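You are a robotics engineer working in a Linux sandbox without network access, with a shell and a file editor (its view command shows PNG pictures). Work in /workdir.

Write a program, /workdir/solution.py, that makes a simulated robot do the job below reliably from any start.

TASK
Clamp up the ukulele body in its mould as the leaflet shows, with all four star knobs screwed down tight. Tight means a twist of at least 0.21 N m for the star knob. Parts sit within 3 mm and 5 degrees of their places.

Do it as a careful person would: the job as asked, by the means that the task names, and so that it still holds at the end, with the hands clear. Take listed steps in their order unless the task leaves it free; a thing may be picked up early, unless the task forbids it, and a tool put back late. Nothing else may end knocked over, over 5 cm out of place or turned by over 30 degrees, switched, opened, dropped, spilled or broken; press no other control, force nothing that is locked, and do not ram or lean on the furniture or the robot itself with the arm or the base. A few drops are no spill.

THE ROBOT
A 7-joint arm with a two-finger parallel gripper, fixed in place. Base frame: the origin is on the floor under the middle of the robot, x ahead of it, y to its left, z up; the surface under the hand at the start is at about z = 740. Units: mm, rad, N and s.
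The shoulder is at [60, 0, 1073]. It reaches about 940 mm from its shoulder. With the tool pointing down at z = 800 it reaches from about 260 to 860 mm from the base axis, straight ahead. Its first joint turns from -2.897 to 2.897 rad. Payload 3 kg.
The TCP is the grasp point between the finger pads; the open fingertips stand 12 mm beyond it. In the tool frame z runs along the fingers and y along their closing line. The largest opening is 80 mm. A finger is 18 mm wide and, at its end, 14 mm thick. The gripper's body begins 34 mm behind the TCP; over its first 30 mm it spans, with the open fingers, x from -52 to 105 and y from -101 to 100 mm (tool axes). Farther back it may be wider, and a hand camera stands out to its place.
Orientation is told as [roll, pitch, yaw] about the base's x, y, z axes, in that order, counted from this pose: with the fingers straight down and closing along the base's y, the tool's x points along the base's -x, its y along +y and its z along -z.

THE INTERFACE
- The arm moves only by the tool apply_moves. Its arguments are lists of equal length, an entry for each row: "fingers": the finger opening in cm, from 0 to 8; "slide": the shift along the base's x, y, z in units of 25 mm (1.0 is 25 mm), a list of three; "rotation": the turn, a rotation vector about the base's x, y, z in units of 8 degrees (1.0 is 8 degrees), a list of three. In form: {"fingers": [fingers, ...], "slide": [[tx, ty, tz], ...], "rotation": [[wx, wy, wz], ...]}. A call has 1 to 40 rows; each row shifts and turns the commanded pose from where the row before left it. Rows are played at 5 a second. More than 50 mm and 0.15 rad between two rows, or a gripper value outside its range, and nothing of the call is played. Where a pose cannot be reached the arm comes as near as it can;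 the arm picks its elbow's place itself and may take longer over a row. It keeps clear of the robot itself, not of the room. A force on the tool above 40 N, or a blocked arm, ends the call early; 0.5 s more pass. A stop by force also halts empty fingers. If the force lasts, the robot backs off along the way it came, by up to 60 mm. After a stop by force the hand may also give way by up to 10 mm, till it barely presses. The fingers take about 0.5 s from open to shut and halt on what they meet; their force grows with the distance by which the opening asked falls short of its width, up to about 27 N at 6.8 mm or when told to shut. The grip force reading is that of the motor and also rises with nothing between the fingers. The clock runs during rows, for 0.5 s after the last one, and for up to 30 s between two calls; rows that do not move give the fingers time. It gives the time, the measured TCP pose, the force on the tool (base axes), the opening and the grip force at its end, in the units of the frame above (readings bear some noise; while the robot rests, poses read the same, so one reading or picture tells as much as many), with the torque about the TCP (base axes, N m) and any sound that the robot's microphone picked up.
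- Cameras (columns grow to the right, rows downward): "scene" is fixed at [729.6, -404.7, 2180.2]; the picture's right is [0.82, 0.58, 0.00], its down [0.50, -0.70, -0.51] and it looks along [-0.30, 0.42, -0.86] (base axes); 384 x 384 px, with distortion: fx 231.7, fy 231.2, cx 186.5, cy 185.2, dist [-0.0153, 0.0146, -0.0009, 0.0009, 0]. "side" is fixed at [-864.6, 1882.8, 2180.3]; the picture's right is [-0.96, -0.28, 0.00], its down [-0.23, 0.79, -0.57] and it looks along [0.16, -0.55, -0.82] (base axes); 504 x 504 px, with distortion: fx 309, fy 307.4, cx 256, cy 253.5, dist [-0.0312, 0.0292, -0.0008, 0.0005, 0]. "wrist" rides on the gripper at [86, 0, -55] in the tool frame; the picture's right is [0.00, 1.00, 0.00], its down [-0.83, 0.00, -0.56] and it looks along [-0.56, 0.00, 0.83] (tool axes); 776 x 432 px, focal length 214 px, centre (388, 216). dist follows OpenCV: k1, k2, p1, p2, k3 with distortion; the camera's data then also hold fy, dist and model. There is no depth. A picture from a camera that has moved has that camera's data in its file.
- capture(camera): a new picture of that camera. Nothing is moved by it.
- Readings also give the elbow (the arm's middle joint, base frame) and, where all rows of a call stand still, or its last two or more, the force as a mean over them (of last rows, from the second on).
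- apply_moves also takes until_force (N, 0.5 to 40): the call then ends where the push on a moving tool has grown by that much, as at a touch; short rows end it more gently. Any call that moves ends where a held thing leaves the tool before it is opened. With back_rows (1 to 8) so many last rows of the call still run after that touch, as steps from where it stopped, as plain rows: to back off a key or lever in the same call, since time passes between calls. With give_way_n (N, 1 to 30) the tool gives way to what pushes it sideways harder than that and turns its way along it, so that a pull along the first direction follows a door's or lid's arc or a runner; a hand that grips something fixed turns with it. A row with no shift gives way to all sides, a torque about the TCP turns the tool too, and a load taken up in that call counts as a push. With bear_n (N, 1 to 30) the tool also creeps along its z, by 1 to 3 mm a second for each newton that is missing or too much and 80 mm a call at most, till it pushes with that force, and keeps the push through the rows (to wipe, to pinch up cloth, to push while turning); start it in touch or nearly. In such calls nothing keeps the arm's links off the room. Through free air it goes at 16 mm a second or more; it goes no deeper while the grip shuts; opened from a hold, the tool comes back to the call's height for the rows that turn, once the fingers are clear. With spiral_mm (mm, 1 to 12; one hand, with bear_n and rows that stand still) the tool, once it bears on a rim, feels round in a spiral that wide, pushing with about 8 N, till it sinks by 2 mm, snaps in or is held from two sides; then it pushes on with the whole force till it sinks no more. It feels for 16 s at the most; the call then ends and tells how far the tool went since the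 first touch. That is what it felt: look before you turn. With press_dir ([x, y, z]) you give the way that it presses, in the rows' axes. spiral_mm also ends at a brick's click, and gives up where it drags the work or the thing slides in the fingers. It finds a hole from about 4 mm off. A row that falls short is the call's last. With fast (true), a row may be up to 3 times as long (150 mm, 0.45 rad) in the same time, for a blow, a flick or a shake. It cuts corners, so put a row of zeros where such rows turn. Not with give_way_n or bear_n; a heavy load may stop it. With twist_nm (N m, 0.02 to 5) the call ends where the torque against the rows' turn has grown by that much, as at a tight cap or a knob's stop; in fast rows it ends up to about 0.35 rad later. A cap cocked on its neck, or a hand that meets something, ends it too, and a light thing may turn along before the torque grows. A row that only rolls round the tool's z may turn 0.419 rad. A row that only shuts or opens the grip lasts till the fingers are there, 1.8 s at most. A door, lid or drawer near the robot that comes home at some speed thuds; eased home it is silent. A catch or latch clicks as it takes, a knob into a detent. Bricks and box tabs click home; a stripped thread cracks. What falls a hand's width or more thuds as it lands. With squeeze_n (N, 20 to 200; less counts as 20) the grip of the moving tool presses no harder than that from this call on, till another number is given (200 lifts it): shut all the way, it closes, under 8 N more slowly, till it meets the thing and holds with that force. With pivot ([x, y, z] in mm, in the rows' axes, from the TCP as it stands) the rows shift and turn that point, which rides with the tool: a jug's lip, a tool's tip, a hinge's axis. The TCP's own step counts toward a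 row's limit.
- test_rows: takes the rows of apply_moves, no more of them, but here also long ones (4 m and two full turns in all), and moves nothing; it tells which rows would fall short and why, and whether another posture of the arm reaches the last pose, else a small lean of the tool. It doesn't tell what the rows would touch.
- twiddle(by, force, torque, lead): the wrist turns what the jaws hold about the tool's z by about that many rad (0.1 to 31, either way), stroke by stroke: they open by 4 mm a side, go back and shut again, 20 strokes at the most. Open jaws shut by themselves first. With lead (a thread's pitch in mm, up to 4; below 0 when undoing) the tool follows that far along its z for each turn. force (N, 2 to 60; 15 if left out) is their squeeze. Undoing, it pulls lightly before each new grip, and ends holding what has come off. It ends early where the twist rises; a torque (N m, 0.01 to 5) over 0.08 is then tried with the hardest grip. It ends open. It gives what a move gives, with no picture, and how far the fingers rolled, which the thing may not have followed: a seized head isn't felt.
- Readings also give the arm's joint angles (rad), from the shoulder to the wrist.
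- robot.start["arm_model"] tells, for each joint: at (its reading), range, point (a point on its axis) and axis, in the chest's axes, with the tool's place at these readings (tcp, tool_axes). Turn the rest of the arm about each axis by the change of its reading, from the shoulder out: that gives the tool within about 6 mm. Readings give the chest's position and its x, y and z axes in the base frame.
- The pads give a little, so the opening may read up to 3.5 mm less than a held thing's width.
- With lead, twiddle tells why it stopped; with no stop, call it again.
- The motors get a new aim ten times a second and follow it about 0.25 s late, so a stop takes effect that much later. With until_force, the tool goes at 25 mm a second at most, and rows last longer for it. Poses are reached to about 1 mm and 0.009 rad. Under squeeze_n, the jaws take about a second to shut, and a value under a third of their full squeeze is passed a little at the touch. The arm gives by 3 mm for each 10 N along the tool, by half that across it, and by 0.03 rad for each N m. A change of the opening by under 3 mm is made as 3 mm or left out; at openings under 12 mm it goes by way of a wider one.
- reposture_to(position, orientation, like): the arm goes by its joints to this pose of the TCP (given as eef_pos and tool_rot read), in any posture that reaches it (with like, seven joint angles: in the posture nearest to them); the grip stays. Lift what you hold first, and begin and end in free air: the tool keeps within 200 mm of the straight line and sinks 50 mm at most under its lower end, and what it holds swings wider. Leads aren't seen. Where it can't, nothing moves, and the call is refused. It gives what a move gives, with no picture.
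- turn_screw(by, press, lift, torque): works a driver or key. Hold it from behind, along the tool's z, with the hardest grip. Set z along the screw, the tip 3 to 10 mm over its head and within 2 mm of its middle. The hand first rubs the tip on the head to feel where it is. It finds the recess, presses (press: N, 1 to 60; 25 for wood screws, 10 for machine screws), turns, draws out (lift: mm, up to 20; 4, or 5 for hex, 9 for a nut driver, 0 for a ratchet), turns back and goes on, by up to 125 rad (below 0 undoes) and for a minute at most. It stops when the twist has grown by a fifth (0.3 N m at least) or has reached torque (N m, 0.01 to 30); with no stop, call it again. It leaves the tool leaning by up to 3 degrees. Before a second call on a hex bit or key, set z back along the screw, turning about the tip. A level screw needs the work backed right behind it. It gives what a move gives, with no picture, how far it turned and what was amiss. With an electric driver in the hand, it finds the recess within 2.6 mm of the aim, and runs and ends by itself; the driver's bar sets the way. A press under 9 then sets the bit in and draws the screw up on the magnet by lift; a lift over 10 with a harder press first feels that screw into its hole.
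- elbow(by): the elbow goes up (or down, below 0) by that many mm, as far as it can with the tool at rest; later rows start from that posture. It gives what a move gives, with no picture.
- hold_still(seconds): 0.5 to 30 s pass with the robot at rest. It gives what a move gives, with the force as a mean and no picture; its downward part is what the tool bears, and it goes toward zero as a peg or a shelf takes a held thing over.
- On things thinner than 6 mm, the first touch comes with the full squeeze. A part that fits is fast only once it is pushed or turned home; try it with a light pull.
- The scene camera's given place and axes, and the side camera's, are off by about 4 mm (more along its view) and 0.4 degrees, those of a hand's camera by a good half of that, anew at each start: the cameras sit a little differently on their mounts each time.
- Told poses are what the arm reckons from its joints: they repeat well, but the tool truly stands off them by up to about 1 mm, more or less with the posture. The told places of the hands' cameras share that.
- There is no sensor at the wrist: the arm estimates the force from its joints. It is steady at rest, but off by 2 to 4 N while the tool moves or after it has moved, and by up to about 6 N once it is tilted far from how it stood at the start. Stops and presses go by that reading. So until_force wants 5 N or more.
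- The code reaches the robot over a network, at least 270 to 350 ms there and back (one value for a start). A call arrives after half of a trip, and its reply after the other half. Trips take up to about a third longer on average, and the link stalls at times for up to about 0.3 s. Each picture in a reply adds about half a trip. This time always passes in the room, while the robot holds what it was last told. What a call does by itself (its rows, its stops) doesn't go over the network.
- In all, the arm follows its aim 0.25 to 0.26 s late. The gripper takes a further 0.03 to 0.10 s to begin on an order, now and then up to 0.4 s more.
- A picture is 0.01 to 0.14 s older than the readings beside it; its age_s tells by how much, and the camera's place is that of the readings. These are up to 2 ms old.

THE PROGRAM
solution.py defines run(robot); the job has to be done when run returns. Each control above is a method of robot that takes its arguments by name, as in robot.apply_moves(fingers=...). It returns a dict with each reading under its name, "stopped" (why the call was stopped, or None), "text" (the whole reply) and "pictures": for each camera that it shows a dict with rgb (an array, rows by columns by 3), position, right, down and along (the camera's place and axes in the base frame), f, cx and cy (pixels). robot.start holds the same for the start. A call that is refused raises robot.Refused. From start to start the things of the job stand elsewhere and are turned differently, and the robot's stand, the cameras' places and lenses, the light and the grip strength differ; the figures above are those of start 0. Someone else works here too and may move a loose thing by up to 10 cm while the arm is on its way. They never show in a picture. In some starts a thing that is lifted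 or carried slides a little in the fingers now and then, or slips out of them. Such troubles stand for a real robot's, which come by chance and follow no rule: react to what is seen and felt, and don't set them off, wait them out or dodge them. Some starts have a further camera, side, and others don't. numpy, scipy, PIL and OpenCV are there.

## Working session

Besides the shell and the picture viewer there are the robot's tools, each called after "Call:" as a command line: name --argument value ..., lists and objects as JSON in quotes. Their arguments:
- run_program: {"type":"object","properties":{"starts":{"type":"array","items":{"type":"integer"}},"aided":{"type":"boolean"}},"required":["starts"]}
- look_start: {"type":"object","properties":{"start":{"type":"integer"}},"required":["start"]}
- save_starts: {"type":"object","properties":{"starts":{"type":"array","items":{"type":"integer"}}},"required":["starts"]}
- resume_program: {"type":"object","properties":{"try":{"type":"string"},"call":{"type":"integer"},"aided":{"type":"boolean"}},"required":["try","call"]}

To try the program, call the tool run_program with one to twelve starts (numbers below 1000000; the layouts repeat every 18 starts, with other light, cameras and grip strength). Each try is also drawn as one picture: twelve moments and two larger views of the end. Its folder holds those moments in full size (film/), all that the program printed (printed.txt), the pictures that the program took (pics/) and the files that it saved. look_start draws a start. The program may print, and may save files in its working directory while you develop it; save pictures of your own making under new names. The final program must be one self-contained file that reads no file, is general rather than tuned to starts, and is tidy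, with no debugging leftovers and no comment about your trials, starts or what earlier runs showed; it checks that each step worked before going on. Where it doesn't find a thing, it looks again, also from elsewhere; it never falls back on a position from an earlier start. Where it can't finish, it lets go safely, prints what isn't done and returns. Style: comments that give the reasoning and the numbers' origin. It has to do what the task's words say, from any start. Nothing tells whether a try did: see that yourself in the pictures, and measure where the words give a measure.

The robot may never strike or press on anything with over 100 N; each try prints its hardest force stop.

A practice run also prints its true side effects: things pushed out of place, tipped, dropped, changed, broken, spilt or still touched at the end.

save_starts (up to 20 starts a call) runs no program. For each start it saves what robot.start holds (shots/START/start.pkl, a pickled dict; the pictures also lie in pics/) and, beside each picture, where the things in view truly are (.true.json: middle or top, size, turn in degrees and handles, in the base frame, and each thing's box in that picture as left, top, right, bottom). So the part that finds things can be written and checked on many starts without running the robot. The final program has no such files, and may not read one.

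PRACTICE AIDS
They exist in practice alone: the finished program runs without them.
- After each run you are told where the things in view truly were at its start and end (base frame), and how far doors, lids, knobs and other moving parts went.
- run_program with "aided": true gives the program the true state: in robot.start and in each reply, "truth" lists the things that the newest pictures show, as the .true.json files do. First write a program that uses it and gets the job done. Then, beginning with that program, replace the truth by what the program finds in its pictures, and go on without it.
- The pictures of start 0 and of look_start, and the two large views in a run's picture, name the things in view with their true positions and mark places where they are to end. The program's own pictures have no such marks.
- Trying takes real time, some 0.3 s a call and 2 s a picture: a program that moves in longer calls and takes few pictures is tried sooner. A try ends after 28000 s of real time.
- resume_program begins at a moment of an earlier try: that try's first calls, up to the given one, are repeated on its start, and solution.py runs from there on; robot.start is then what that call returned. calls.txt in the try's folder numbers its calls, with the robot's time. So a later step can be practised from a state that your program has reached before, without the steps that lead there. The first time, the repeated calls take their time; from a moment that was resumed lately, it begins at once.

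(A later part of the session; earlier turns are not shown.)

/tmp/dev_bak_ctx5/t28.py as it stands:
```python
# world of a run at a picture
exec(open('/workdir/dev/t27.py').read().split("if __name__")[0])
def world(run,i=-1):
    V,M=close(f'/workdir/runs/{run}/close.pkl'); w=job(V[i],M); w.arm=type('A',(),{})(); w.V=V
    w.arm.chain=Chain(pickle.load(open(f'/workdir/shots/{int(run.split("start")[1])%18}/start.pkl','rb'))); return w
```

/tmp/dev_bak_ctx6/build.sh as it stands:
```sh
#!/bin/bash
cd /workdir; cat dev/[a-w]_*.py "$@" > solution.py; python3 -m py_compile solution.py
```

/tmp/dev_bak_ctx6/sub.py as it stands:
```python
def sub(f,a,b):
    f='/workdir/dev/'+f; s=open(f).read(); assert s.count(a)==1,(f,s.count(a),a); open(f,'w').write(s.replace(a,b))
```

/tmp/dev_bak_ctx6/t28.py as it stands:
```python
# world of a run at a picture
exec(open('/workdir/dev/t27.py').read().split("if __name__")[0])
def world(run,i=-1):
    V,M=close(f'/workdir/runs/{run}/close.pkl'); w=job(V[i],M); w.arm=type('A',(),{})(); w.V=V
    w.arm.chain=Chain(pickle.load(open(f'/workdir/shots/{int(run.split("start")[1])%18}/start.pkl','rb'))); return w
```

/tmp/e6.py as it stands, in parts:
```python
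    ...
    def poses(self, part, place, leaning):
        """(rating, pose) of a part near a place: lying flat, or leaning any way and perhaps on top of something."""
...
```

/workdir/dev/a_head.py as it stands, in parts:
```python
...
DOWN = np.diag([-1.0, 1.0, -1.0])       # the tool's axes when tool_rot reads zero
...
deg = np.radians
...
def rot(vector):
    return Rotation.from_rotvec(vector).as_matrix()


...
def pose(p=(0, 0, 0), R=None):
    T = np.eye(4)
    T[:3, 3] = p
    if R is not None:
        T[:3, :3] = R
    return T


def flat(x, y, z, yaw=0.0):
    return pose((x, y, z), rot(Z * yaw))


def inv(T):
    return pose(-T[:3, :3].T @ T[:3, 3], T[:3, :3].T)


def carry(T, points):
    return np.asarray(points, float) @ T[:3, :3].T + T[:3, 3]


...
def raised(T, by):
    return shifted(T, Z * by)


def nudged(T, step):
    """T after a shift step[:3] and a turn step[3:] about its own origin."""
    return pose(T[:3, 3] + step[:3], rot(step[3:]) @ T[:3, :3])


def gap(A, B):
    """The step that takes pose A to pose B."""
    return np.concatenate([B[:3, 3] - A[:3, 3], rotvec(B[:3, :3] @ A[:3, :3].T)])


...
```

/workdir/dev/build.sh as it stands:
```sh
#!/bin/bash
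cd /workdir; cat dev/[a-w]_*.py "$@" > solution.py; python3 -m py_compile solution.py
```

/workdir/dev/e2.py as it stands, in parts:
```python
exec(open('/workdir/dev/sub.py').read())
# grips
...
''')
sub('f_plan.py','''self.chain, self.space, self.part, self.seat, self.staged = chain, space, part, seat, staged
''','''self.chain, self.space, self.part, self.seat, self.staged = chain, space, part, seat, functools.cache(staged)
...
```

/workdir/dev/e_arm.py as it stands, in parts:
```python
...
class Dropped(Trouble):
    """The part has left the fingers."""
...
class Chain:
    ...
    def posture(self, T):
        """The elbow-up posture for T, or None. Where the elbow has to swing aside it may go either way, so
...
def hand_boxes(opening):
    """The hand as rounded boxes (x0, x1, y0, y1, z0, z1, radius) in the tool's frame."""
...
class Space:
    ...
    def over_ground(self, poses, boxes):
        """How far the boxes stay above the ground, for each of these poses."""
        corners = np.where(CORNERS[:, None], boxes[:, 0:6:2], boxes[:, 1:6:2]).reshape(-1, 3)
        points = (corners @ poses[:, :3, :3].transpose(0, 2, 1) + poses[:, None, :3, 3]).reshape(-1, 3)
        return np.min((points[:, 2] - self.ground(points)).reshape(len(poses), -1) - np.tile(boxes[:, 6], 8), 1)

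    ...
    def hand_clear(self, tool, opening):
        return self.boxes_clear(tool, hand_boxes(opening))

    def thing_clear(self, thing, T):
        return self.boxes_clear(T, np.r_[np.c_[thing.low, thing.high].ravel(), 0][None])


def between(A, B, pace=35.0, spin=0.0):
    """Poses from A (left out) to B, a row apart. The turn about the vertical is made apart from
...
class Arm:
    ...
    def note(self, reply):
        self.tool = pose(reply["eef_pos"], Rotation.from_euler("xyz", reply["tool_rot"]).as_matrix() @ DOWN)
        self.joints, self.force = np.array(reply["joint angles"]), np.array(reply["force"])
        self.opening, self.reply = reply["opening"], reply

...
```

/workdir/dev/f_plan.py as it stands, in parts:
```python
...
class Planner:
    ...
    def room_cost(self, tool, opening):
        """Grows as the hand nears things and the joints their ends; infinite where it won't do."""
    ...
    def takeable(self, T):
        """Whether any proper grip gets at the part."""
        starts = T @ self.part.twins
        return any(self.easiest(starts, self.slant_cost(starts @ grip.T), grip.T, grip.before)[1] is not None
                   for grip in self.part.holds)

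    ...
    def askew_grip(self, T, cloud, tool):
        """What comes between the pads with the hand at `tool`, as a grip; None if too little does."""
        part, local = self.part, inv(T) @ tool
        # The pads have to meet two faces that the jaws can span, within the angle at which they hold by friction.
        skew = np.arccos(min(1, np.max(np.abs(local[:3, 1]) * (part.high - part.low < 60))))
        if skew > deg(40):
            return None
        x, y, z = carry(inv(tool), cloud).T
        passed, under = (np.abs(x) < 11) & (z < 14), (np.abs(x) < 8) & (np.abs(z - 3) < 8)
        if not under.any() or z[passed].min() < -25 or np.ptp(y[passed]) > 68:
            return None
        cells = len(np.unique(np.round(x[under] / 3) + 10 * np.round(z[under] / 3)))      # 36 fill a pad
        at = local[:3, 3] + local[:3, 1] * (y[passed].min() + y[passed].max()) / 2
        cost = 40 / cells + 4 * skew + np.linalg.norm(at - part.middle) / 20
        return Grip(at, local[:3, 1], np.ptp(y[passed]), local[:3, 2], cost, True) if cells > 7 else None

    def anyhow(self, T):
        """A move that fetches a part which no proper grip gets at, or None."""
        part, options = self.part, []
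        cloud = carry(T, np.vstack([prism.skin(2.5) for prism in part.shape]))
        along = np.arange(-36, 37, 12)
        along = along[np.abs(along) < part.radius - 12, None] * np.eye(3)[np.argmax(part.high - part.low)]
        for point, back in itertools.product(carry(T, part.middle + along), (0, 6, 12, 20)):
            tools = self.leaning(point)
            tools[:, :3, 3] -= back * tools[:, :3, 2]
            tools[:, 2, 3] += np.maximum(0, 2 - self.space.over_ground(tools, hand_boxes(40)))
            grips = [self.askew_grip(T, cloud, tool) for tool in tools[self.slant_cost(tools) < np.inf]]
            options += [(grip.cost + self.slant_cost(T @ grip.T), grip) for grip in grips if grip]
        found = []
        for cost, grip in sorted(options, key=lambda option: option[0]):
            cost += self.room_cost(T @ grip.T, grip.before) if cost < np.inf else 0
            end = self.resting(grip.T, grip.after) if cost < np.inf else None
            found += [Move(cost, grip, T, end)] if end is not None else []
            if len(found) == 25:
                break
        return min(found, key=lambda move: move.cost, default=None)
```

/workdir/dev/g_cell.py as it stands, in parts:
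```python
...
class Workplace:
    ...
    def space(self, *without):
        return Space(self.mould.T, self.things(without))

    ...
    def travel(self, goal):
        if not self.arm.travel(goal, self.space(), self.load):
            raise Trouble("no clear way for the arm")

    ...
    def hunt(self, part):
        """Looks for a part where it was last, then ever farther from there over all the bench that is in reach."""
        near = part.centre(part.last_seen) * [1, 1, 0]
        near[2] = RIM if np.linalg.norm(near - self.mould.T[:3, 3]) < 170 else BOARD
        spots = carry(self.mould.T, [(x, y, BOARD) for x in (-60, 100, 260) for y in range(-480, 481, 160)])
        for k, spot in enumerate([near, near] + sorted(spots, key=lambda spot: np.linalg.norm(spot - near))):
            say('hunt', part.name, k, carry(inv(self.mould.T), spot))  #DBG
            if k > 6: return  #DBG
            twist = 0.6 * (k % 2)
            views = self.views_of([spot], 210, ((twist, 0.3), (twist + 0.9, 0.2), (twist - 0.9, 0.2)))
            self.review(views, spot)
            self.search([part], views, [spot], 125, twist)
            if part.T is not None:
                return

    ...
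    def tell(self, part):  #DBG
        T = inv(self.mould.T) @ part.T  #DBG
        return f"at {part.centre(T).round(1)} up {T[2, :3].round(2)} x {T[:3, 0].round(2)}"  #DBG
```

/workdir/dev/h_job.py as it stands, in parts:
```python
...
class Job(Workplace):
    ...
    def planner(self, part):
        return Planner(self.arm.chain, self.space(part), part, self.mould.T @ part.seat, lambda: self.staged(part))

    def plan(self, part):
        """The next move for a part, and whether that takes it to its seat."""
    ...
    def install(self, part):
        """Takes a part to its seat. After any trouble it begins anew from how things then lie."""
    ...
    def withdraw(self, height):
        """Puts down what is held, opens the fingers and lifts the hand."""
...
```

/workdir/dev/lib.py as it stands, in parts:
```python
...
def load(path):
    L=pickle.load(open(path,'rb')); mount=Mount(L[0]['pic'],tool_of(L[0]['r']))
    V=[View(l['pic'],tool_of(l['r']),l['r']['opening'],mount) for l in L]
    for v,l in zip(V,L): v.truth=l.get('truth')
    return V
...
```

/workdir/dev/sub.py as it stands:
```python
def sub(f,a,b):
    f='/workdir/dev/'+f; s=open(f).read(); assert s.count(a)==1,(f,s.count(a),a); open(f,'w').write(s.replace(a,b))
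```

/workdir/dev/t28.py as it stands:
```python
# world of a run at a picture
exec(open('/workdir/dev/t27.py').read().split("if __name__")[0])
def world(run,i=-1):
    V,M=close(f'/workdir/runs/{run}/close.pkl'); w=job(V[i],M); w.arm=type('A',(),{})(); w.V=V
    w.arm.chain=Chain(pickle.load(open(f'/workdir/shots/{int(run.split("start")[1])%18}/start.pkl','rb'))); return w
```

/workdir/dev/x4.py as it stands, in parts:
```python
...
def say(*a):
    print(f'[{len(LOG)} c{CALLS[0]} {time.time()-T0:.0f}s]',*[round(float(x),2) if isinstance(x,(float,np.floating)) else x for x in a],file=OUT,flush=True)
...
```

```bash
cd /workdir; cat >> dev/f_plan.py <<'EOF'
EOF
python3 - <<'EOF'
exec(open('/workdir/dev/sub.py').read())
sub('f_plan.py','''            if len(found) == 25:
                break
        return min(found, key=lambda move: move.cost, default=None)
''','''            if len(found) == 25:
                break
        return min(found, key=lambda move: move.cost, default=None)

    def dragging(self, T, opening):
        """For a long part that lies crosswise and too far out for any grip: the hand's pose with both
        fingertips on its top, and the part's poses on a way that brings an end of it within reach."""
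        part, chain = self.part, self.chain
        if part.high[0] - part.low[0] < opening + 28 or np.abs(T[2, 1:3]).max() < 0.995:
            return None
        across = np.cross(T[:3, 0], Z)
        across *= np.sign(across @ (T[:3, 3] - chain.shoulder))
        # The hand leans as far out as gains reach, and touches with the lower edge of its fingertips.
        R = rot(Z * np.arctan2(across[1], across[0])) @ rot(Y * deg(-46)) @ rot(Z * np.pi) @ DOWN
        hand = pose([*T[:2, 3], carry(T, part.skin)[:, 2].max()] - R @ [-9, 0, 12], R)
        grips = (part.twins[:, None] @ np.array([grip.T for grip in part.holds])).reshape(-1, 4, 4)
        _, rolled, down = (T @ grips)[:, 2, :3].T
        grips = grips[(np.abs(rolled) < 0.1) & (down < -0.69) & (self.space.over_ground(T @ grips, hand_boxes(40)) > 1)]
        steps = itertools.product(range(-90, 91, 10), range(-90, 91, 10), deg(np.arange(-60, 61, 15)))
        ends = [(chain.slack(end @ grips).max(initial=-np.inf), end)
                for end in (nudged(T, np.r_[x, y, 0, 0, 0, turn]) for x, y, turn in steps)]
        for slack, end in sorted(ends, key=lambda found: -found[0]):
            way = between(T, end, 6)
            if (slack > chain.slack(T @ grips).max(initial=np.inf * -1) + 10 and chain.slack(np.array(way) @ inv(T) @ hand).min() > 5
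                    and all(self.space.thing_clear(part, raised(P, 5)) > 4 for P in way[::-1])
                    and all(self.room_cost(P @ inv(T) @ hand, opening) < np.inf for P in way[::-4] + [T])):
                return hand, way
''')
EOF
cat > dev/t40.py <<'EOF'
exec(open('/workdir/dev/t28.py').read())
w=world('024_start13',37); p=w.parts[4]; M=w.mould.T; P=w.planner(p); print(w.tell(p))
for k in range(3):
    t=time.time(); r=P.dragging(p.T,50); print(time.time()-t)
    if r is None: break
    hand,way=r; print(inv(M)@hand,[round(w.arm.chain.slack(W@inv(p.T)@hand)) for W in way]); p.T=way[-1]; print(w.tell(p),P.takeable(p.T))
    try: print(w.plan(p)); break
    except Missing: pass
EOF
python3 dev/t40.py
```

```text
at [ 266.2 -320.2  749.3] up [ 0.  1. -0.] x [0.27 0.96 0.  ]
5.624707221984863
```

```bash
cd /workdir; cat > dev/t41.py <<'EOF'
exec(open('/workdir/dev/t28.py').read())
w=world('024_start13',37); p=w.parts[4]; M=w.mould.T; P=w.planner(p); T=p.T; chain=w.arm.chain; part=p; self=P
across = np.cross(T[:3, 0], Z); across *= np.sign(across @ (T[:3, 3] - chain.shoulder))
R = rot(Z * np.arctan2(across[1], across[0])) @ rot(Y * deg(-46)) @ rot(Z * np.pi) @ DOWN
hand = pose([*T[:2, 3], carry(T, part.skin)[:, 2].max()] - R @ [-9, 0, 12], R)
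print(hand,chain.slack(hand),chain.posture(hand),P.space.hand_clear(hand,50),P.room_cost(hand,50))
grips = (part.twins[:, None] @ np.array([grip.T for grip in part.holds])).reshape(-1, 4, 4)
_, rolled, down = (T @ grips)[:, 2, :3].T
grips = grips[(np.abs(rolled) < 0.1) & (down < -0.69) & (self.space.over_ground(T @ grips, hand_boxes(40)) > 1)]
print(len(grips),chain.slack(T@grips).max())
for x,y in((0,0),(0,40),(0,70),(10,70),(0,90)):
  for turn in (0,30,45,60):
    E=nudged(T,np.r_[x,y,0,0,0,deg(turn)]); H=E@inv(T)@hand
    print(x,y,turn,np.round([chain.slack(E@grips).max(),chain.slack(H),P.space.thing_clear(p,raised(E,5)),P.space.hand_clear(H,50),P.room_cost(H,50)],1),chain.posture(H))
EOF
python3 dev/t41.py
```

```text
[[   0.67   -0.27    0.69  892.3 ]
 [  -0.18   -0.96   -0.19 -299.87]
 [   0.72   -0.     -0.69  773.41]
 [   0.      0.      0.      1.  ]] 9.995379727019781 [-0.39  1.45  0.11  0.8   0.04  0.1  -3.33] 14.563917500958041 1.502329911975648
184 -84.04174308114762
0 0 0 [-84.   10.    5.   14.6   1.5] [-0.39  1.45  0.11  0.8   0.04  0.1  -3.33]
0 0 30 [-11.4  -0.5   5.   14.6   inf] None
0 0 45 [ 21.1 -18.2   0.6  14.6   inf] None
0 0 60 [ 41.2 -45.2  -7.7   9.    inf] None
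0 40 0 [-73.3  22.1   5.   14.6   inf] [-0.33  1.36  0.05  0.97  0.    0.01 -3.22]
0 40 30 [-5.6 13.8  5.  14.6  inf] None
0 40 45 [28.8 -2.3  0.6 14.6  inf] None
0 40 60 [ 50.9 -27.9  -7.7   9.1   inf] None
0 70 0 [-65.7  30.2   5.   14.6   inf] [-0.27  1.32  0.    1.05 -0.01 -0.03 -3.13]
0 70 30 [-2.5 23.2  5.  14.6  inf] None
0 70 45 [33.1  8.4  0.9 14.6  1.8] [-0.42  1.41  0.2   0.72  0.76  0.64  1.65]
0 70 60 [ 56.9 -16.   -7.7   9.2   inf] None
10 70 0 [-75.3  21.    5.   14.6   inf] [-0.27  1.37 -0.    0.96 -0.01  0.01 -3.13]
10 70 30 [-12.2  14.1   5.   14.6   inf] None
10 70 45 [23.6 -0.7  5.  14.6  inf] None
10 70 60 [ 47.5 -25.    2.2  14.6   inf] None
0 90 0 [-61.2  35.    5.    1.3   inf] [-0.23  1.3  -0.04  1.1  -0.02 -0.05 -3.08]
0 90 30 [-1.2 28.9  5.  14.6  inf] None
0 90 45 [35.4 15.   1.  14.6  1.7] [-0.39  1.35  0.19  0.82  0.82  0.6   1.61]
0 90 60 [60.2 -8.6 -7.7  9.2  inf] None
```

```bash
cd /workdir; sed -i 's/if skew > deg(40):/if skew > deg(52):/' dev/f_plan.py; cat > dev/t42.py <<'EOF'
exec(open('/workdir/dev/t28.py').read())
w=world('024_start13',37); p=w.parts[4]; M=w.mould.T; P=w.planner(p)
for y in eval(sys.argv[1]):
  for x in (258,266):
    for yaw in (75,85):
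        T=M@flat(x,y,749.3,deg(yaw))@pose(R=rot(X*np.pi/2)); t=time.time()
        m=P.anyhow(T)
        if m:
            g=m.grip; H=T@g.T
            print(y,x,yaw,'cost %.1f gcost %.1f'%(m.cost,g.cost),'at',g.T[:3,3],'skew %.0f'%np.degrees(np.arccos(abs(g.T[2,1]))),'w %.0f'%g.width,'lean %.0f roll %.0f slack %.0f'%(np.degrees(np.arccos(-H[2,2])),np.degrees(np.arcsin(H[2,1])),w.arm.chain.slack(H)),round(time.time()-t),flush=True)
        else: print(y,x,yaw,None,flush=True)
EOF
python3 dev/t42.py "(-320,-280)" > /tmp/a.txt & python3 dev/t42.py "(-255,-235)" > /tmp/b.txt; wait; cat /tmp/a.txt /tmp/b.txt
```

```text
-320 258 75 cost 11.2 gcost 7.0 at [33.25 18.79 -5.21] skew 41 w 38 lean 32 roll -19 slack 5 6
-320 258 85 cost 11.5 gcost 7.8 at [32.43 16.81 -2.  ] skew 45 w 45 lean 38 roll 5 slack 2 5
-320 266 75 cost 11.2 gcost 7.7 at [ 39.7   17.95 -10.86] skew 37 w 27 lean 32 roll -19 slack 3 6
-320 266 85 cost 11.2 gcost 8.0 at [32.92 19.06 -9.29] skew 50 w 34 lean 32 roll -19 slack 7 6
-280 258 75 cost 10.0 gcost 5.9 at [26.8  12.75 -0.87] skew 43 w 48 lean 38 roll 7 slack 6 8
-280 258 85 cost 10.3 gcost 6.8 at [ 5.48 16.81  0.18] skew 46 w 53 lean 38 roll 5 slack 6 8
-280 266 75 cost 9.8 gcost 6.9 at [16.29 18.34 -6.05] skew 46 w 50 lean 32 roll -15 slack 9 7
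-280 266 85 cost 9.0 gcost 6.5 at [37.31 18.58 -7.29] skew 22 w 20 lean 22 roll -22 slack 4 9
-255 258 75 cost 9.5 gcost 5.6 at [35.11 16.52 -4.11] skew 22 w 29 lean 25 roll -19 slack 6 10
-255 258 85 cost 10.2 gcost 6.6 at [-12.67  16.42   0.73] skew 46 w 53 lean 38 roll 5 slack 9 9
-255 266 75 cost 8.5 gcost 6.1 at [24.04 18.21 -8.32] skew 24 w 21 lean 22 roll -22 slack 5 8
-255 266 85 cost 8.2 gcost 5.3 at [24.71 16.83 -4.76] skew 22 w 26 lean 22 roll -22 slack 5 8
-235 258 75 cost 8.9 gcost 5.0 at [33.67 14.2  -2.47] skew 24 w 32 lean 33 roll -12 slack 3 9
-235 258 85 cost 10.8 gcost 6.8 at [30.73 12.6   4.88] skew 47 w 48 lean 47 roll -0 slack 8 10
-235 266 75 cost 7.4 gcost 4.5 at [11.9  16.95 -4.49] skew 24 w 28 lean 22 roll -22 slack 6 5
-235 266 85 cost 7.7 gcost 4.3 at [12.67 16.84 -4.73] skew 22 w 26 lean 22 roll -22 slack 8 4
```

```bash
cd /workdir; python3 - <<'EOF'
s=open('/workdir/dev/f_plan.py').read(); a=s.index('\n    def dragging'); open('/workdir/dev/old_drag.txt','w').write(s[a:]); open('/workdir/dev/f_plan.py','w').write(s[:a].rstrip()+'\n\n\n')
EOF
cat > dev/x9.py <<'EOF'

# forced drops
DROP_PARTS=set(range(19))
def dropping(w):
    arm=w.arm; rng=np.random.default_rng(int(arm.first_view.rgb.sum())%100000); todo=set(DROP_PARTS)
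    if w.mould.T[0,3]>600: todo-={0,1,2,3,4}
    glide=arm.glide; travel=w.travel; armed=[False]
    def tr(goal):
        armed[0]=w.load is not None and w.parts.index(w.load) in todo and np.linalg.norm(carry(inv(w.mould.T),goal[:3,3])[:2])<170
        try: travel(goal)
        finally: armed[0]=False
    def gl(poses):
        if armed[0] and 5<len(poses)<38:
            todo.discard(w.parts.index(w.load)); armed[0]=False
            k=int(rng.integers(2,len(poses)-1)); rows=poses[:k+2]
            steps=np.array([gap(A,B) for A,B in zip([arm.aim]+rows,rows)])
            arm.note(arm.robot.apply_moves(fingers=[0]*(k-1)+[min(8,(w.grip.width+14)/10)]*3,slide=(steps[:,:3]/25).tolist(),rotation=(steps[:,3:]/deg(8)).tolist()))
            arm.aim=arm.tool; arm.fingers=arm.opening; say('FORCED DROP',w.load.name,k,len(poses)); raise Dropped('forced')
        glide(poses)
    arm.glide=gl; w.travel=tr
def assemble(w):
    dropping(w)
    for part in w.parts:
        if not part.done:
            try: w.install(part)
            except Missing as e: say('GAVE UP',e); w.withdraw(60)
Job.assemble=assemble
EOF
sed -i 's/if k > 6: return  #DBG/if k > 3: return  #DBG/' dev/g_cell.py; dev/build.sh dev/x4.py dev/x9.py
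```

```text
(no output)
```

Call:
run_program --starts '[13,7]'

```text
start 13: the program ran to its end; ended at 119 s after 42 calls; force stops 0; side effects: none; picture: runs/028_start13/film.png
truly, at the start (base frame, mm): bent side middle [627.0, -322.0, 778.0], turned 180.0 degrees; bent side middle [627.0, -208.0, 778.0], turned 180.0 degrees; neck block middle [785.0, -226.0, 778.0], turned -68.0 degrees; tail block middle [850.0, -128.0, 778.0], turned 120.0 degrees; waist spreader middle [894.0, -300.0, 749.0], turned -99.0 degrees; medium brace middle [775.0, -408.0, 766.0], turned -90.0 degrees; short brace middle [775.0, -325.0, 766.0], turned 0.0 degrees; long brace middle [595.0, -408.0, 766.0], turned -90.0 degrees; soundboard middle [660.0, 288.0, 768.0], turned 0.0 degrees; clamp bar middle [785.0, 20.0, 787.0], turned 0.0 degrees; clamp bar middle [837.0, 20.0, 787.0], turned 0.0 degrees; thick washer middle [570.0, 402.0, 764.0], turned -90.0 degrees; thick washer middle [640.0, 402.0, 764.0], turned -90.0 degrees; thick washer middle [710.0, 402.0, 764.0], turned -90.0 degrees; star knob middle [489.0, 501.0, 749.0], turned -85.0 degrees; star knob middle [474.0, 478.0, 755.0], turned -112.0 degrees
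truly, at the end (base frame, mm): bent side middle [627.0, -322.0, 778.0], turned 180.0 degrees; bent side middle [627.0, -208.0, 778.0], turned 180.0 degrees; neck block middle [785.0, -226.0, 778.0], turned -68.0 degrees; tail block middle [850.0, -128.0, 778.0], turned 120.0 degrees; waist spreader middle [894.0, -300.0, 749.0], turned -99.0 degrees; medium brace middle [775.0, -408.0, 766.0], turned -90.0 degrees; short brace middle [775.0, -325.0, 766.0], turned 0.0 degrees; long brace middle [595.0, -408.0, 766.0], turned -90.0 degrees; soundboard middle [660.0, 288.0, 768.0], turned 0.0 degrees; clamp bar middle [785.0, 20.0, 787.0], turned 0.0 degrees; clamp bar middle [837.0, 20.0, 787.0], turned 0.0 degrees; thick washer middle [640.0, 402.0, 764.0], turned -90.0 degrees; thick washer middle [710.0, 402.0, 764.0], turned -90.0 degrees; thick washer middle [780.0, 402.0, 764.0], turned -90.0 degrees; star knob middle [489.0, 501.0, 749.0], turned -85.0 degrees; star knob middle [474.0, 478.0, 755.0], turned -112.0 degrees
^^^^^^^^^^^^^^^^^^^^^^^^^^^^^^^^^^^^^^^^^^^
  File "solution.py", line 1511, in search
    lists.insert(parts[0].radius > 60, far.oddities(centres, radius, 4))
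    ~~~~~~~~~~~~^^^^^^^^^^^^^^^^^^^^^^^^^^^^^^^^^^^^^^^^^^^^^^^^^^^^^^^^
TypeError: 'numpy.bool' object cannot be interpreted as an integer

start 7: the program ran to its end; ended at 67 s after 30 calls; force stops 0; side effects: none; picture: runs/028_start7/film.png
truly, at the start (base frame, mm): bent side middle [565.0, 109.0, 778.0], turned -135.0 degrees; bent side middle [484.0, 190.0, 778.0], turned -135.0 degrees; neck block middle [723.0, 336.0, 751.0], turned -116.0 degrees; tail block middle [763.0, 308.0, 747.0], turned -125.0 degrees; waist spreader middle [704.0, 244.0, 765.0], turned 45.0 degrees; long brace middle [603.0, 26.0, 766.0], turned -45.0 degrees; soundboard middle [157.0, 564.0, 768.0], turned 45.0 degrees; clamp bar middle [435.0, 463.0, 787.0], turned 45.0 degrees; clamp bar middle [472.0, 500.0, 787.0], turned 45.0 degrees; thick washer middle [161.0, 730.0, 764.0], turned -45.0 degrees; star knob middle [-43.0, 609.0, 762.0], turned -10.0 degrees; star knob middle [2.0, 641.0, 762.0], turned -45.0 degrees; star knob middle [23.0, 693.0, 762.0], turned -62.0 degrees; star knob middle [136.0, 782.0, 762.0], turned 20.0 degrees; body mould middle [324.0, 352.0, 800.0], turned -45.0 degrees; mould workboard middle [357.0, 385.0, 759.0], turned -45.0 degrees
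truly, at the end (base frame, mm): bent side middle [565.0, 109.0, 778.0], turned -135.0 degrees; bent side middle [484.0, 190.0, 778.0], turned -135.0 degrees; neck block middle [723.0, 336.0, 751.0], turned -116.0 degrees; tail block middle [763.0, 308.0, 747.0], turned -125.0 degrees; waist spreader middle [704.0, 244.0, 765.0], turned 45.0 degrees; medium brace middle [730.0, 153.0, 766.0], turned -45.0 degrees; short brace middle [672.0, 212.0, 766.0], turned 45.0 degrees; long brace middle [603.0, 26.0, 766.0], turned -45.0 degrees; soundboard middle [157.0, 564.0, 768.0], turned 45.0 degrees; clamp bar middle [435.0, 463.0, 787.0], turned 45.0 degrees; clamp bar middle [472.0, 500.0, 787.0], turned 45.0 degrees; star knob middle [-43.0, 609.0, 762.0], turned -10.0 degrees; star knob middle [2.0, 641.0, 762.0], turned -45.0 degrees; star knob middle [23.0, 693.0, 762.0], turned -62.0 degrees; star knob middle [136.0, 782.0, 762.0], turned 20.0 degrees; teal t-shirt middle [947.0, 55.0, 772.0], its own corners (two of the hem, then the upper outer ends) [[894.0, -5.0, 741.0], [939.0, 53.0, 741.0], [1051.0, 20.0, 741.0], [854.0, 70.0, 741.0]], the middle of its top edge [1022.0, 98.0, 745.0], 20% lying open
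^^^^^^^^^^^^^^^^^^^^^^^^^^^^^^^^^^^^^^^^^^^
  File "solution.py", line 1511, in search
    lists.insert(parts[0].radius > 60, far.oddities(centres, radius, 4))
    ~~~~~~~~~~~~^^^^^^^^^^^^^^^^^^^^^^^^^^^^^^^^^^^^^^^^^^^^^^^^^^^^^^^^
TypeError: 'numpy.bool' object cannot be interpreted as an integer
```

```bash
cd /workdir; sed -i 's/lists.insert(parts\[0\].radius > 60, /lists.insert(1 if parts[0].radius > 60 else 0, /' dev/g_cell.py; dev/build.sh dev/x4.py dev/x9.py; python3 -m pyflakes solution.py 2>&1 | head
```

```text
python3.13: No module named pyflakes
```

Call:
run_program --starts '[13,7]'

```text
start 13: the program ran to its end; ended at 3156 s after 1165 calls; force stops 0; side effects: none; picture: runs/029_start13/film.png
truly, at the start (base frame, mm): bent side middle [627.0, -322.0, 778.0], turned 180.0 degrees; bent side middle [627.0, -208.0, 778.0], turned 180.0 degrees; neck block middle [785.0, -226.0, 778.0], turned -68.0 degrees; tail block middle [850.0, -128.0, 778.0], turned 120.0 degrees; waist spreader middle [894.0, -300.0, 749.0], turned -99.0 degrees; medium brace middle [775.0, -408.0, 766.0], turned -90.0 degrees; short brace middle [775.0, -325.0, 766.0], turned 0.0 degrees; long brace middle [595.0, -408.0, 766.0], turned -90.0 degrees; soundboard middle [660.0, 288.0, 768.0], turned 0.0 degrees; clamp bar middle [785.0, 20.0, 787.0], turned 0.0 degrees; clamp bar middle [837.0, 20.0, 787.0], turned 0.0 degrees; thick washer middle [570.0, 402.0, 764.0], turned -90.0 degrees; thick washer middle [640.0, 402.0, 764.0], turned -90.0 degrees; thick washer middle [710.0, 402.0, 764.0], turned -90.0 degrees; star knob middle [489.0, 501.0, 749.0], turned -85.0 degrees; star knob middle [474.0, 478.0, 755.0], turned -112.0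 degrees
truly, at the end (base frame, mm): bent side middle [669.0, 20.0, 787.0], turned -90.0 degrees; bent side middle [585.0, 20.0, 787.0], turned -90.0 degrees; neck block middle [627.0, -80.0, 787.0], turned -89.0 degrees; tail block middle [627.0, 124.0, 787.0], turned -91.0 degrees; waist spreader middle [922.0, -319.0, 749.0], turned -142.0 degrees; medium brace middle [627.0, -60.0, 806.0], turned -91.0 degrees; short brace middle [628.0, 13.0, 806.0], turned -90.0 degrees; long brace middle [627.0, 75.0, 806.0], turned -90.0 degrees; soundboard middle [627.0, 20.0, 813.0], turned -90.0 degrees; clamp bar middle [758.0, 21.0, 765.0], turned -179.0 degrees; clamp bar middle [762.0, -25.0, 800.0], turned -72.0 degrees; thick washer middle [730.0, 76.0, 799.0], turned -126.0 degrees; thick washer middle [524.0, 76.0, 799.0], turned -30.0 degrees; thick washer middle [730.0, -55.0, 823.0], turned 106.0 degrees; thick washer middle [597.0, 75.0, 816.0], turned -112.0 degrees; star knob middle [730.0, -54.0, 849.0], turned -180.0 degrees
done

start 7: the program ran to its end; ended at 3499 s after 1315 calls; force stops 1, the hardest at 40 N; side effects: none; picture: runs/029_start7/film.png
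truly, at the start (base frame, mm): bent side middle [565.0, 109.0, 778.0], turned -135.0 degrees; bent side middle [484.0, 190.0, 778.0], turned -135.0 degrees; neck block middle [723.0, 336.0, 751.0], turned -116.0 degrees; tail block middle [763.0, 308.0, 747.0], turned -125.0 degrees; waist spreader middle [704.0, 244.0, 765.0], turned 45.0 degrees; long brace middle [603.0, 26.0, 766.0], turned -45.0 degrees; soundboard middle [157.0, 564.0, 768.0], turned 45.0 degrees; clamp bar middle [435.0, 463.0, 787.0], turned 45.0 degrees; clamp bar middle [472.0, 500.0, 787.0], turned 45.0 degrees; thick washer middle [161.0, 730.0, 764.0], turned -45.0 degrees; star knob middle [-43.0, 609.0, 762.0], turned -10.0 degrees; star knob middle [2.0, 641.0, 762.0], turned -45.0 degrees; star knob middle [23.0, 693.0, 762.0], turned -62.0 degrees; star knob middle [136.0, 782.0, 762.0], turned 20.0 degrees; body mould middle [324.0, 352.0, 800.0], turned -45.0 degrees; mould workboard middle [357.0, 385.0, 759.0], turned -45.0 degrees
truly, at the end (base frame, mm): bent side middle [354.0, 382.0, 787.0], turned -45.0 degrees; bent side middle [294.0, 322.0, 787.0], turned -45.0 degrees; neck block middle [395.0, 282.0, 787.0], turned -44.0 degrees; waist spreader middle [343.0, 334.0, 774.0], turned -45.0 degrees; soundboard middle [323.0, 352.0, 813.0], turned -45.0 degrees; clamp bar middle [400.0, 464.0, 784.0], turned 45.0 degrees; clamp bar middle [377.0, 300.0, 822.0], turned 135.0 degrees; thick washer middle [357.0, 465.0, 799.0], turned 170.0 degrees; thick washer middle [212.0, 319.0, 799.0], turned -50.0 degrees; thick washer middle [449.0, 372.0, 832.0], turned -115.0 degrees; star knob middle [357.0, 465.0, 849.0], turned 168.0 degrees; star knob middle [211.0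, 319.0, 849.0], turned 168.0 degrees; star knob middle [304.0, 227.0, 849.0], turned -135.0 degrees; star knob middle [449.0, 373.0, 849.0], turned -15.0 degrees; body mould middle [324.0, 352.0, 800.0], turned -45.0 degrees; mould workboard middle [357.0, 385.0, 759.0], turned -45.0 degrees
truly, parts that move: care kit box right side turns from 90 (shut) to 0 (open) degrees: 0 at the start, 0 to 0 on the way, 0 at the end
done
```

```bash
cd /workdir; cat > dev/rep2.sh <<'EOF'
#!/bin/bash
grep "FORCED\|GAVE\|TROUBLE\|Error\|SOUND\|\] plan\|\] found\|\] ==\|STOP.*\(40 N\|block\|left\)" /workdir/runs/$1/log.txt | sed 's/ c[0-9]* / /; s/ grip \[.*\] tilt/ tilt/; s/ | chest.*//; s/\] [^]]*joints allow.*/]/; s/\(== [a-z]* [a-z]* [0-9.]* [0-9.]*\).*/\1/; s/\(TROUBLE[^[]*\).*/\1/; s/  */ /g' | cut -c1-120
EOF
chmod +x dev/rep2.sh; dev/rep2.sh 029_start13 | tail -n +12
```

```text
[28 224s] plan neck block stops 0 cost 2.18 tilt [0. 0.]
[32 239s] == neck block 0.9 0.93
[32 240s] plan tail block stops 0 cost 2.45 tilt [0. 0.]
[36 255s] == tail block 0.94 0.94
[36 258s] plan waist spreader stops None cost 11.3 tilt [44.94 44.94]
[37 265s] TROUBLE the fingers missed the waist spreader 56.8 
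[40 279s] found waist spreader 0.9 at [ 275.8 -323. 749.3] up [ 0. 1. -0.] x [0.52 0.86 0. ]
[40 281s] plan waist spreader stops None cost 14.93 tilt [51.88 51.88]
[41 289s] TROUBLE the fingers missed the waist spreader 51.5 
[44 303s] found waist spreader 0.91 at [ 295.4 -339.7 749.3] up [ 0. 1. -0.] x [0.79 0.61 0. ]
[44 305s] GAVE UP can't get a grip on the waist spreader
[44 308s] plan long brace stops 0 cost 1.37 tilt [0. 0.]
[45 315s] FORCED DROP long brace 15 19
[45 315s] TROUBLE forced 21.4 
[48 335s] found long brace 0.92 at [ -5.4 -31.6 817.6] up [-0. -0.05 1. ] x [ 1. -0. -0.]
[48 336s] plan long brace stops 0 cost 1.44 tilt [3.11 0. ]
[54 367s] == long brace 0.85 0.86
[54 368s] plan short brace stops 0 cost 1.66 tilt [0.69 0. ]
[55 373s] FORCED DROP short brace 2 15
[55 373s] TROUBLE forced 21.4 
[58 388s] found short brace 0.8 at [ 150. -345.1 766.6] up [ 0. -0.32 0.95] x [0.01 1. 0. ]
[58 388s] plan short brace stops 0 cost 2.77 tilt [18.96 0. ]
[62 404s] == short brace 0.91 0.91
[62 405s] plan medium brace stops 0 cost 5.98 tilt [0.62 0. ]
[63 412s] SOUND heard: thud
[63 412s] FORCED DROP medium brace 8 14
[63 412s] TROUBLE forced 21.4 
[70 464s] found medium brace 0.88 at [ 75.3 -255.3 757.7] up [-0. 0. 1.] x [ 1. 0. -0.]
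[70 465s] plan medium brace stops 0 cost 5.42 tilt [0. 0.]
[75 487s] == medium brace 0.83 0.83
[75 487s] plan soundboard stops 0 cost 3.93 tilt [0. 0.]
[76 497s] FORCED DROP soundboard 12 17
[76 497s] TROUBLE forced 48.5 
[79 529s] found soundboard 0.94 at [ 11.2 89.4 822.2] up [0.06 0.07 1. ] x [0.9 0.42 0.06]
[79 529s] plan soundboard stops 0 cost 2.22 tilt [5.33 0. ]
[83 551s] == soundboard 0.96 0.96 [-0.11 0.03 -0.16 0.05 0.03 -0.16] [-0.09 0.02 -0.17 0.07 0.08 -0.16]
[83 552s] plan clamp bar stops 0 cost 3.25 tilt [1.76 0. ]
[84 559s] FORCED DROP clamp bar 5 16
[84 559s] TROUBLE forced 37.6 
[98 690s] found clamp bar 0.96 at [129.7 1.4 764.7] up [ 0. 1. -0.] x [0.01 1. 0. ]
[98 773s] GAVE UP can't get a grip on the clamp bar
[98 781s] plan clamp bar stops 0 cost 2.03 tilt [0.55 0. ]
[99 789s] FORCED DROP clamp bar 12 16
[99 789s] TROUBLE forced 37.6 
[135 1187s] GAVE UP can't find the clamp bar
[135 1190s] plan washer stops 0 cost 1.52 tilt [0. 0.]
[136 1196s] FORCED DROP washer 3 14
[136 1196s] TROUBLE forced 36.0 
[139 1204s] found washer 0.96 at [-81.5 390.5 754.2] up [-0. 0. 1.] x [ 1. -0.01 -0. ]
[139 1204s] plan washer stops 0 cost 6.49 tilt [0. 0.]
[143 1220s] == washer 0.2 0.22 [ 0.4 -1.09 -0.31 0.01 0. -0. ] [ 0.78 -1.85 0.01 -0.3 -0.11 -0.3 ]
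[143 1220s] TROUBLE the washer isn't in its seat 26.7 
[146 1228s] found washer 0.93 at [102.7 56. 799.6] up [ 0.03 -0.01 1. ] x [0.97 0.25 0.03]
[146 1246s] GAVE UP can't get a grip on the washer
[146 1251s] plan washer stops 0 cost 1.56 tilt [0.06 0. ]
[150 1267s] == washer 0.27 0.35 [-0.29 0.02 0.06 -0. 0. 0. ] [ 1.77 -3.28 3.82 2.03 2.78 -0.17]
[150 1267s] TROUBLE the washer isn't in its seat 27.1 
[153 1275s] found washer 0.91 at [-103.4 55.4 799.5] up [0.02 0. 1. ] x [ 1. -0.03 0.02]
[153 1287s] GAVE UP can't get a grip on the washer
[153 1290s] plan washer stops 0 cost 1.65 tilt [0.04 0. ]
[154 1297s] SOUND heard: thud
[154 1297s] FORCED DROP washer 8 18
[154 1297s] TROUBLE forced 36.3 
[157 1304s] found washer 0.96 at [ 90.7 193.1 754.2] up [-0. 0. 1.] x [ 1. 0.03 -0. ]
[157 1304s] plan washer stops 0 cost 6.53 tilt [0. 0.]
[161 1321s] == washer 0.27 0.2 [-1.66 0.77 -0.42 -0.01 -0.01 -0. ] [-0.44 1.11 1.59 -0.62 -1.07 0.01]
[161 1321s] TROUBLE the washer isn't in its seat 26.7 
[166 1337s] found washer 0.74 at [ 35.7 -85. 824.5] up [ 0.57 -0.72 -0.39] x [-0.48 0.67 0.57]
[166 1354s] GAVE UP can't get a grip on the washer
[166 1359s] plan washer stops 0 cost 3.9 tilt [18. 18.]
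[167 1366s] FORCED DROP washer 14 18
[167 1366s] TROUBLE forced 36.3 
[170 1373s] found washer 0.95 at [-30.7 56. 815.6] up [-0.01 -0.02 1. ] x [ 1. 0. -0.01]
[170 1389s] plan washer stops None cost 7.61 tilt [0. 1.37]
[171 1394s] TROUBLE the washer isn't where it was 30.0 
[174 1402s] found washer 0.95 at [-30.9 56.2 815.7] up [-0.01 -0.06 1. ] x [ 1. 0.09 -0.01]
[174 1415s] plan washer stops None cost 7.6 tilt [0. 3.78]
[175 1427s] TROUBLE the fingers missed the washer 30.0 
[178 1435s] found washer 0.96 at [-30.5 55.5 815.3] up [-0. -0.07 1. ] x [ 0.99 0.16 -0. ]
[178 1449s] GAVE UP can't get a grip on the washer
[178 1453s] plan star knob stops 0 cost 2.31 tilt [0. 0.]
[179 1459s] SOUND heard: thud
[179 1459s] FORCED DROP star knob 6 18
[179 1459s] TROUBLE forced 44.9 
[182 1474s] found star knob 0.91 at [-41.8 397.6 762.2] up [-0. 0. 1.] x [ 1. 0.03 -0. ]
[182 1474s] plan star knob stops 0 cost 1.64 tilt [0. 0.]
[186 1496s] == star knob 0.85 0.83
[186 1498s] plan star knob stops None cost 6.13 tilt [32.31 32.31]
[192 1528s] found star knob 0.81 at [ -83.1 -271.2 766.1] up [ 0. 1. -0.] x [-0.39 0.92 0. ]
[192 1534s] plan star knob stops 1 cost 7.88 tilt [36. 0.87]
[195 1549s] plan star knob stops 0 cost 4.01 tilt [53.13 0. ]
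[196 1556s] FORCED DROP star knob 12 26
[196 1556s] TROUBLE forced 44.6 
[199 1570s] found star knob 0.82 at [-120.1 -205. 766.1] up [0. 1. 0.] x [0.7 0.71 0. ]
[199 1573s] plan star knob stops 1 cost 7.81 tilt [54. 36.]
[202 1587s] plan star knob stops 0 cost 1.63 tilt [0. 0.]
[206 1608s] == star knob 0.86 0.86
[206 1609s] plan star knob stops 0 cost 3.37 tilt [0. 0.]
[207 1616s] FORCED DROP star knob 14 22
[207 1616s] TROUBLE forced 43.9 
[210 1633s] found star knob 0.82 at [ 18.5 211. 762.2] up [ 0. 0. -1.] x [-1. -0.07 0. ]
[210 1646s] plan star knob stops 2 cost 16.22 tilt [54. 36.]
[213 1668s] plan star knob stops 1 cost 7.71 tilt [54. 36.]
[216 1680s] plan star knob stops 0 cost 1.61 tilt [0. 0.]
[221 1712s] == star knob 0.88 0.89
[221 1722s] plan star knob stops 1 cost 8.92 tilt [21.09 18.87]
[223 1736s] TROUBLE can't make out how the star knob is held 25.7 
[224 1741s] TROUBLE can't make out how the star knob is held 25.7 
[225 1746s] TROUBLE can't make out how the star knob is held 25.7 
[232 1783s] found star knob 0.86 at [ -73.7 -264.3 766.1] up [0. 1. 0.] x [0.51 0.86 0. ]
[232 1786s] plan star knob stops 1 cost 7.32 tilt [36. 0.87]
[235 1798s] plan star knob stops 0 cost 4.0 tilt [53.13 0. ]
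[236 1804s] SOUND heard: thud
[236 1804s] FORCED DROP star knob 6 26
[236 1804s] TROUBLE forced 44.6 
[241 1830s] found star knob 0.75 at [ -47.4 -237.5 762.2] up [ 0. 0. -1.] x [-0.95 -0.3 0. ]
[241 1845s] plan star knob stops 2 cost 16.04 tilt [54. 36.]
[242 1850s] TROUBLE the star knob isn't where it was 38.9 
[247 1883s] found star knob 0.79 at [ -47.2 -237.5 762.2] up [ 0. 0. -1.] x [-0.95 -0.31 0. ]
[247 1895s] plan star knob stops 2 cost 16.03 tilt [54. 36.]
[248 1902s] TROUBLE something is in the way of the grip on the star knob 38.6 
[251 1918s] found star knob 0.81 at [ -47.4 -237.3 762.2] up [ 0. 0. -1.] x [-0.95 -0.3 0. ]
[251 1930s] plan star knob stops 2 cost 16.04 tilt [54. 36.]
[252 1939s] TROUBLE something is in the way of the grip on the star knob 38.6 
[257 1964s] found star knob 0.75 at [ -47.4 -237.5 762.2] up [ 0. 0. -1.] x [-0.95 -0.3 0. ]
[257 1976s] plan star knob stops 2 cost 16.04 tilt [54. 36.]
[258 1984s] TROUBLE something is in the way of the grip on the star knob 38.6 
[263 2010s] found star knob 0.72 at [ -47.4 -237.6 762.2] up [ 0. 0. -1.] x [-0.95 -0.31 0. ]
[263 2024s] plan star knob stops 2 cost 16.03 tilt [54. 36.]
[264 2031s] TROUBLE something is in the way of the grip on the star knob 38.3 
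[269 2061s] found star knob 0.74 at [ -47.5 -237.6 762.2] up [ 0. 0. -1.] x [-0.95 -0.3 0. ]
[269 2073s] plan star knob stops 2 cost 16.04 tilt [54. 36.]
[270 2081s] TROUBLE something is in the way of the grip on the star knob 38.0 
[275 2113s] found star knob 0.77 at [ -47.4 -237.4 762.2] up [ 0. -0. -1.] x [-0.95 -0.31 0. ]
[275 2128s] plan star knob stops 2 cost 16.03 tilt [54. 36.]
[278 2150s] plan star knob stops 1 cost 7.71 tilt [54. 36.]
[281 2163s] plan star knob stops 0 cost 1.62 tilt [0. 0.]
[285 2184s] == star knob 0.81 0.82
```

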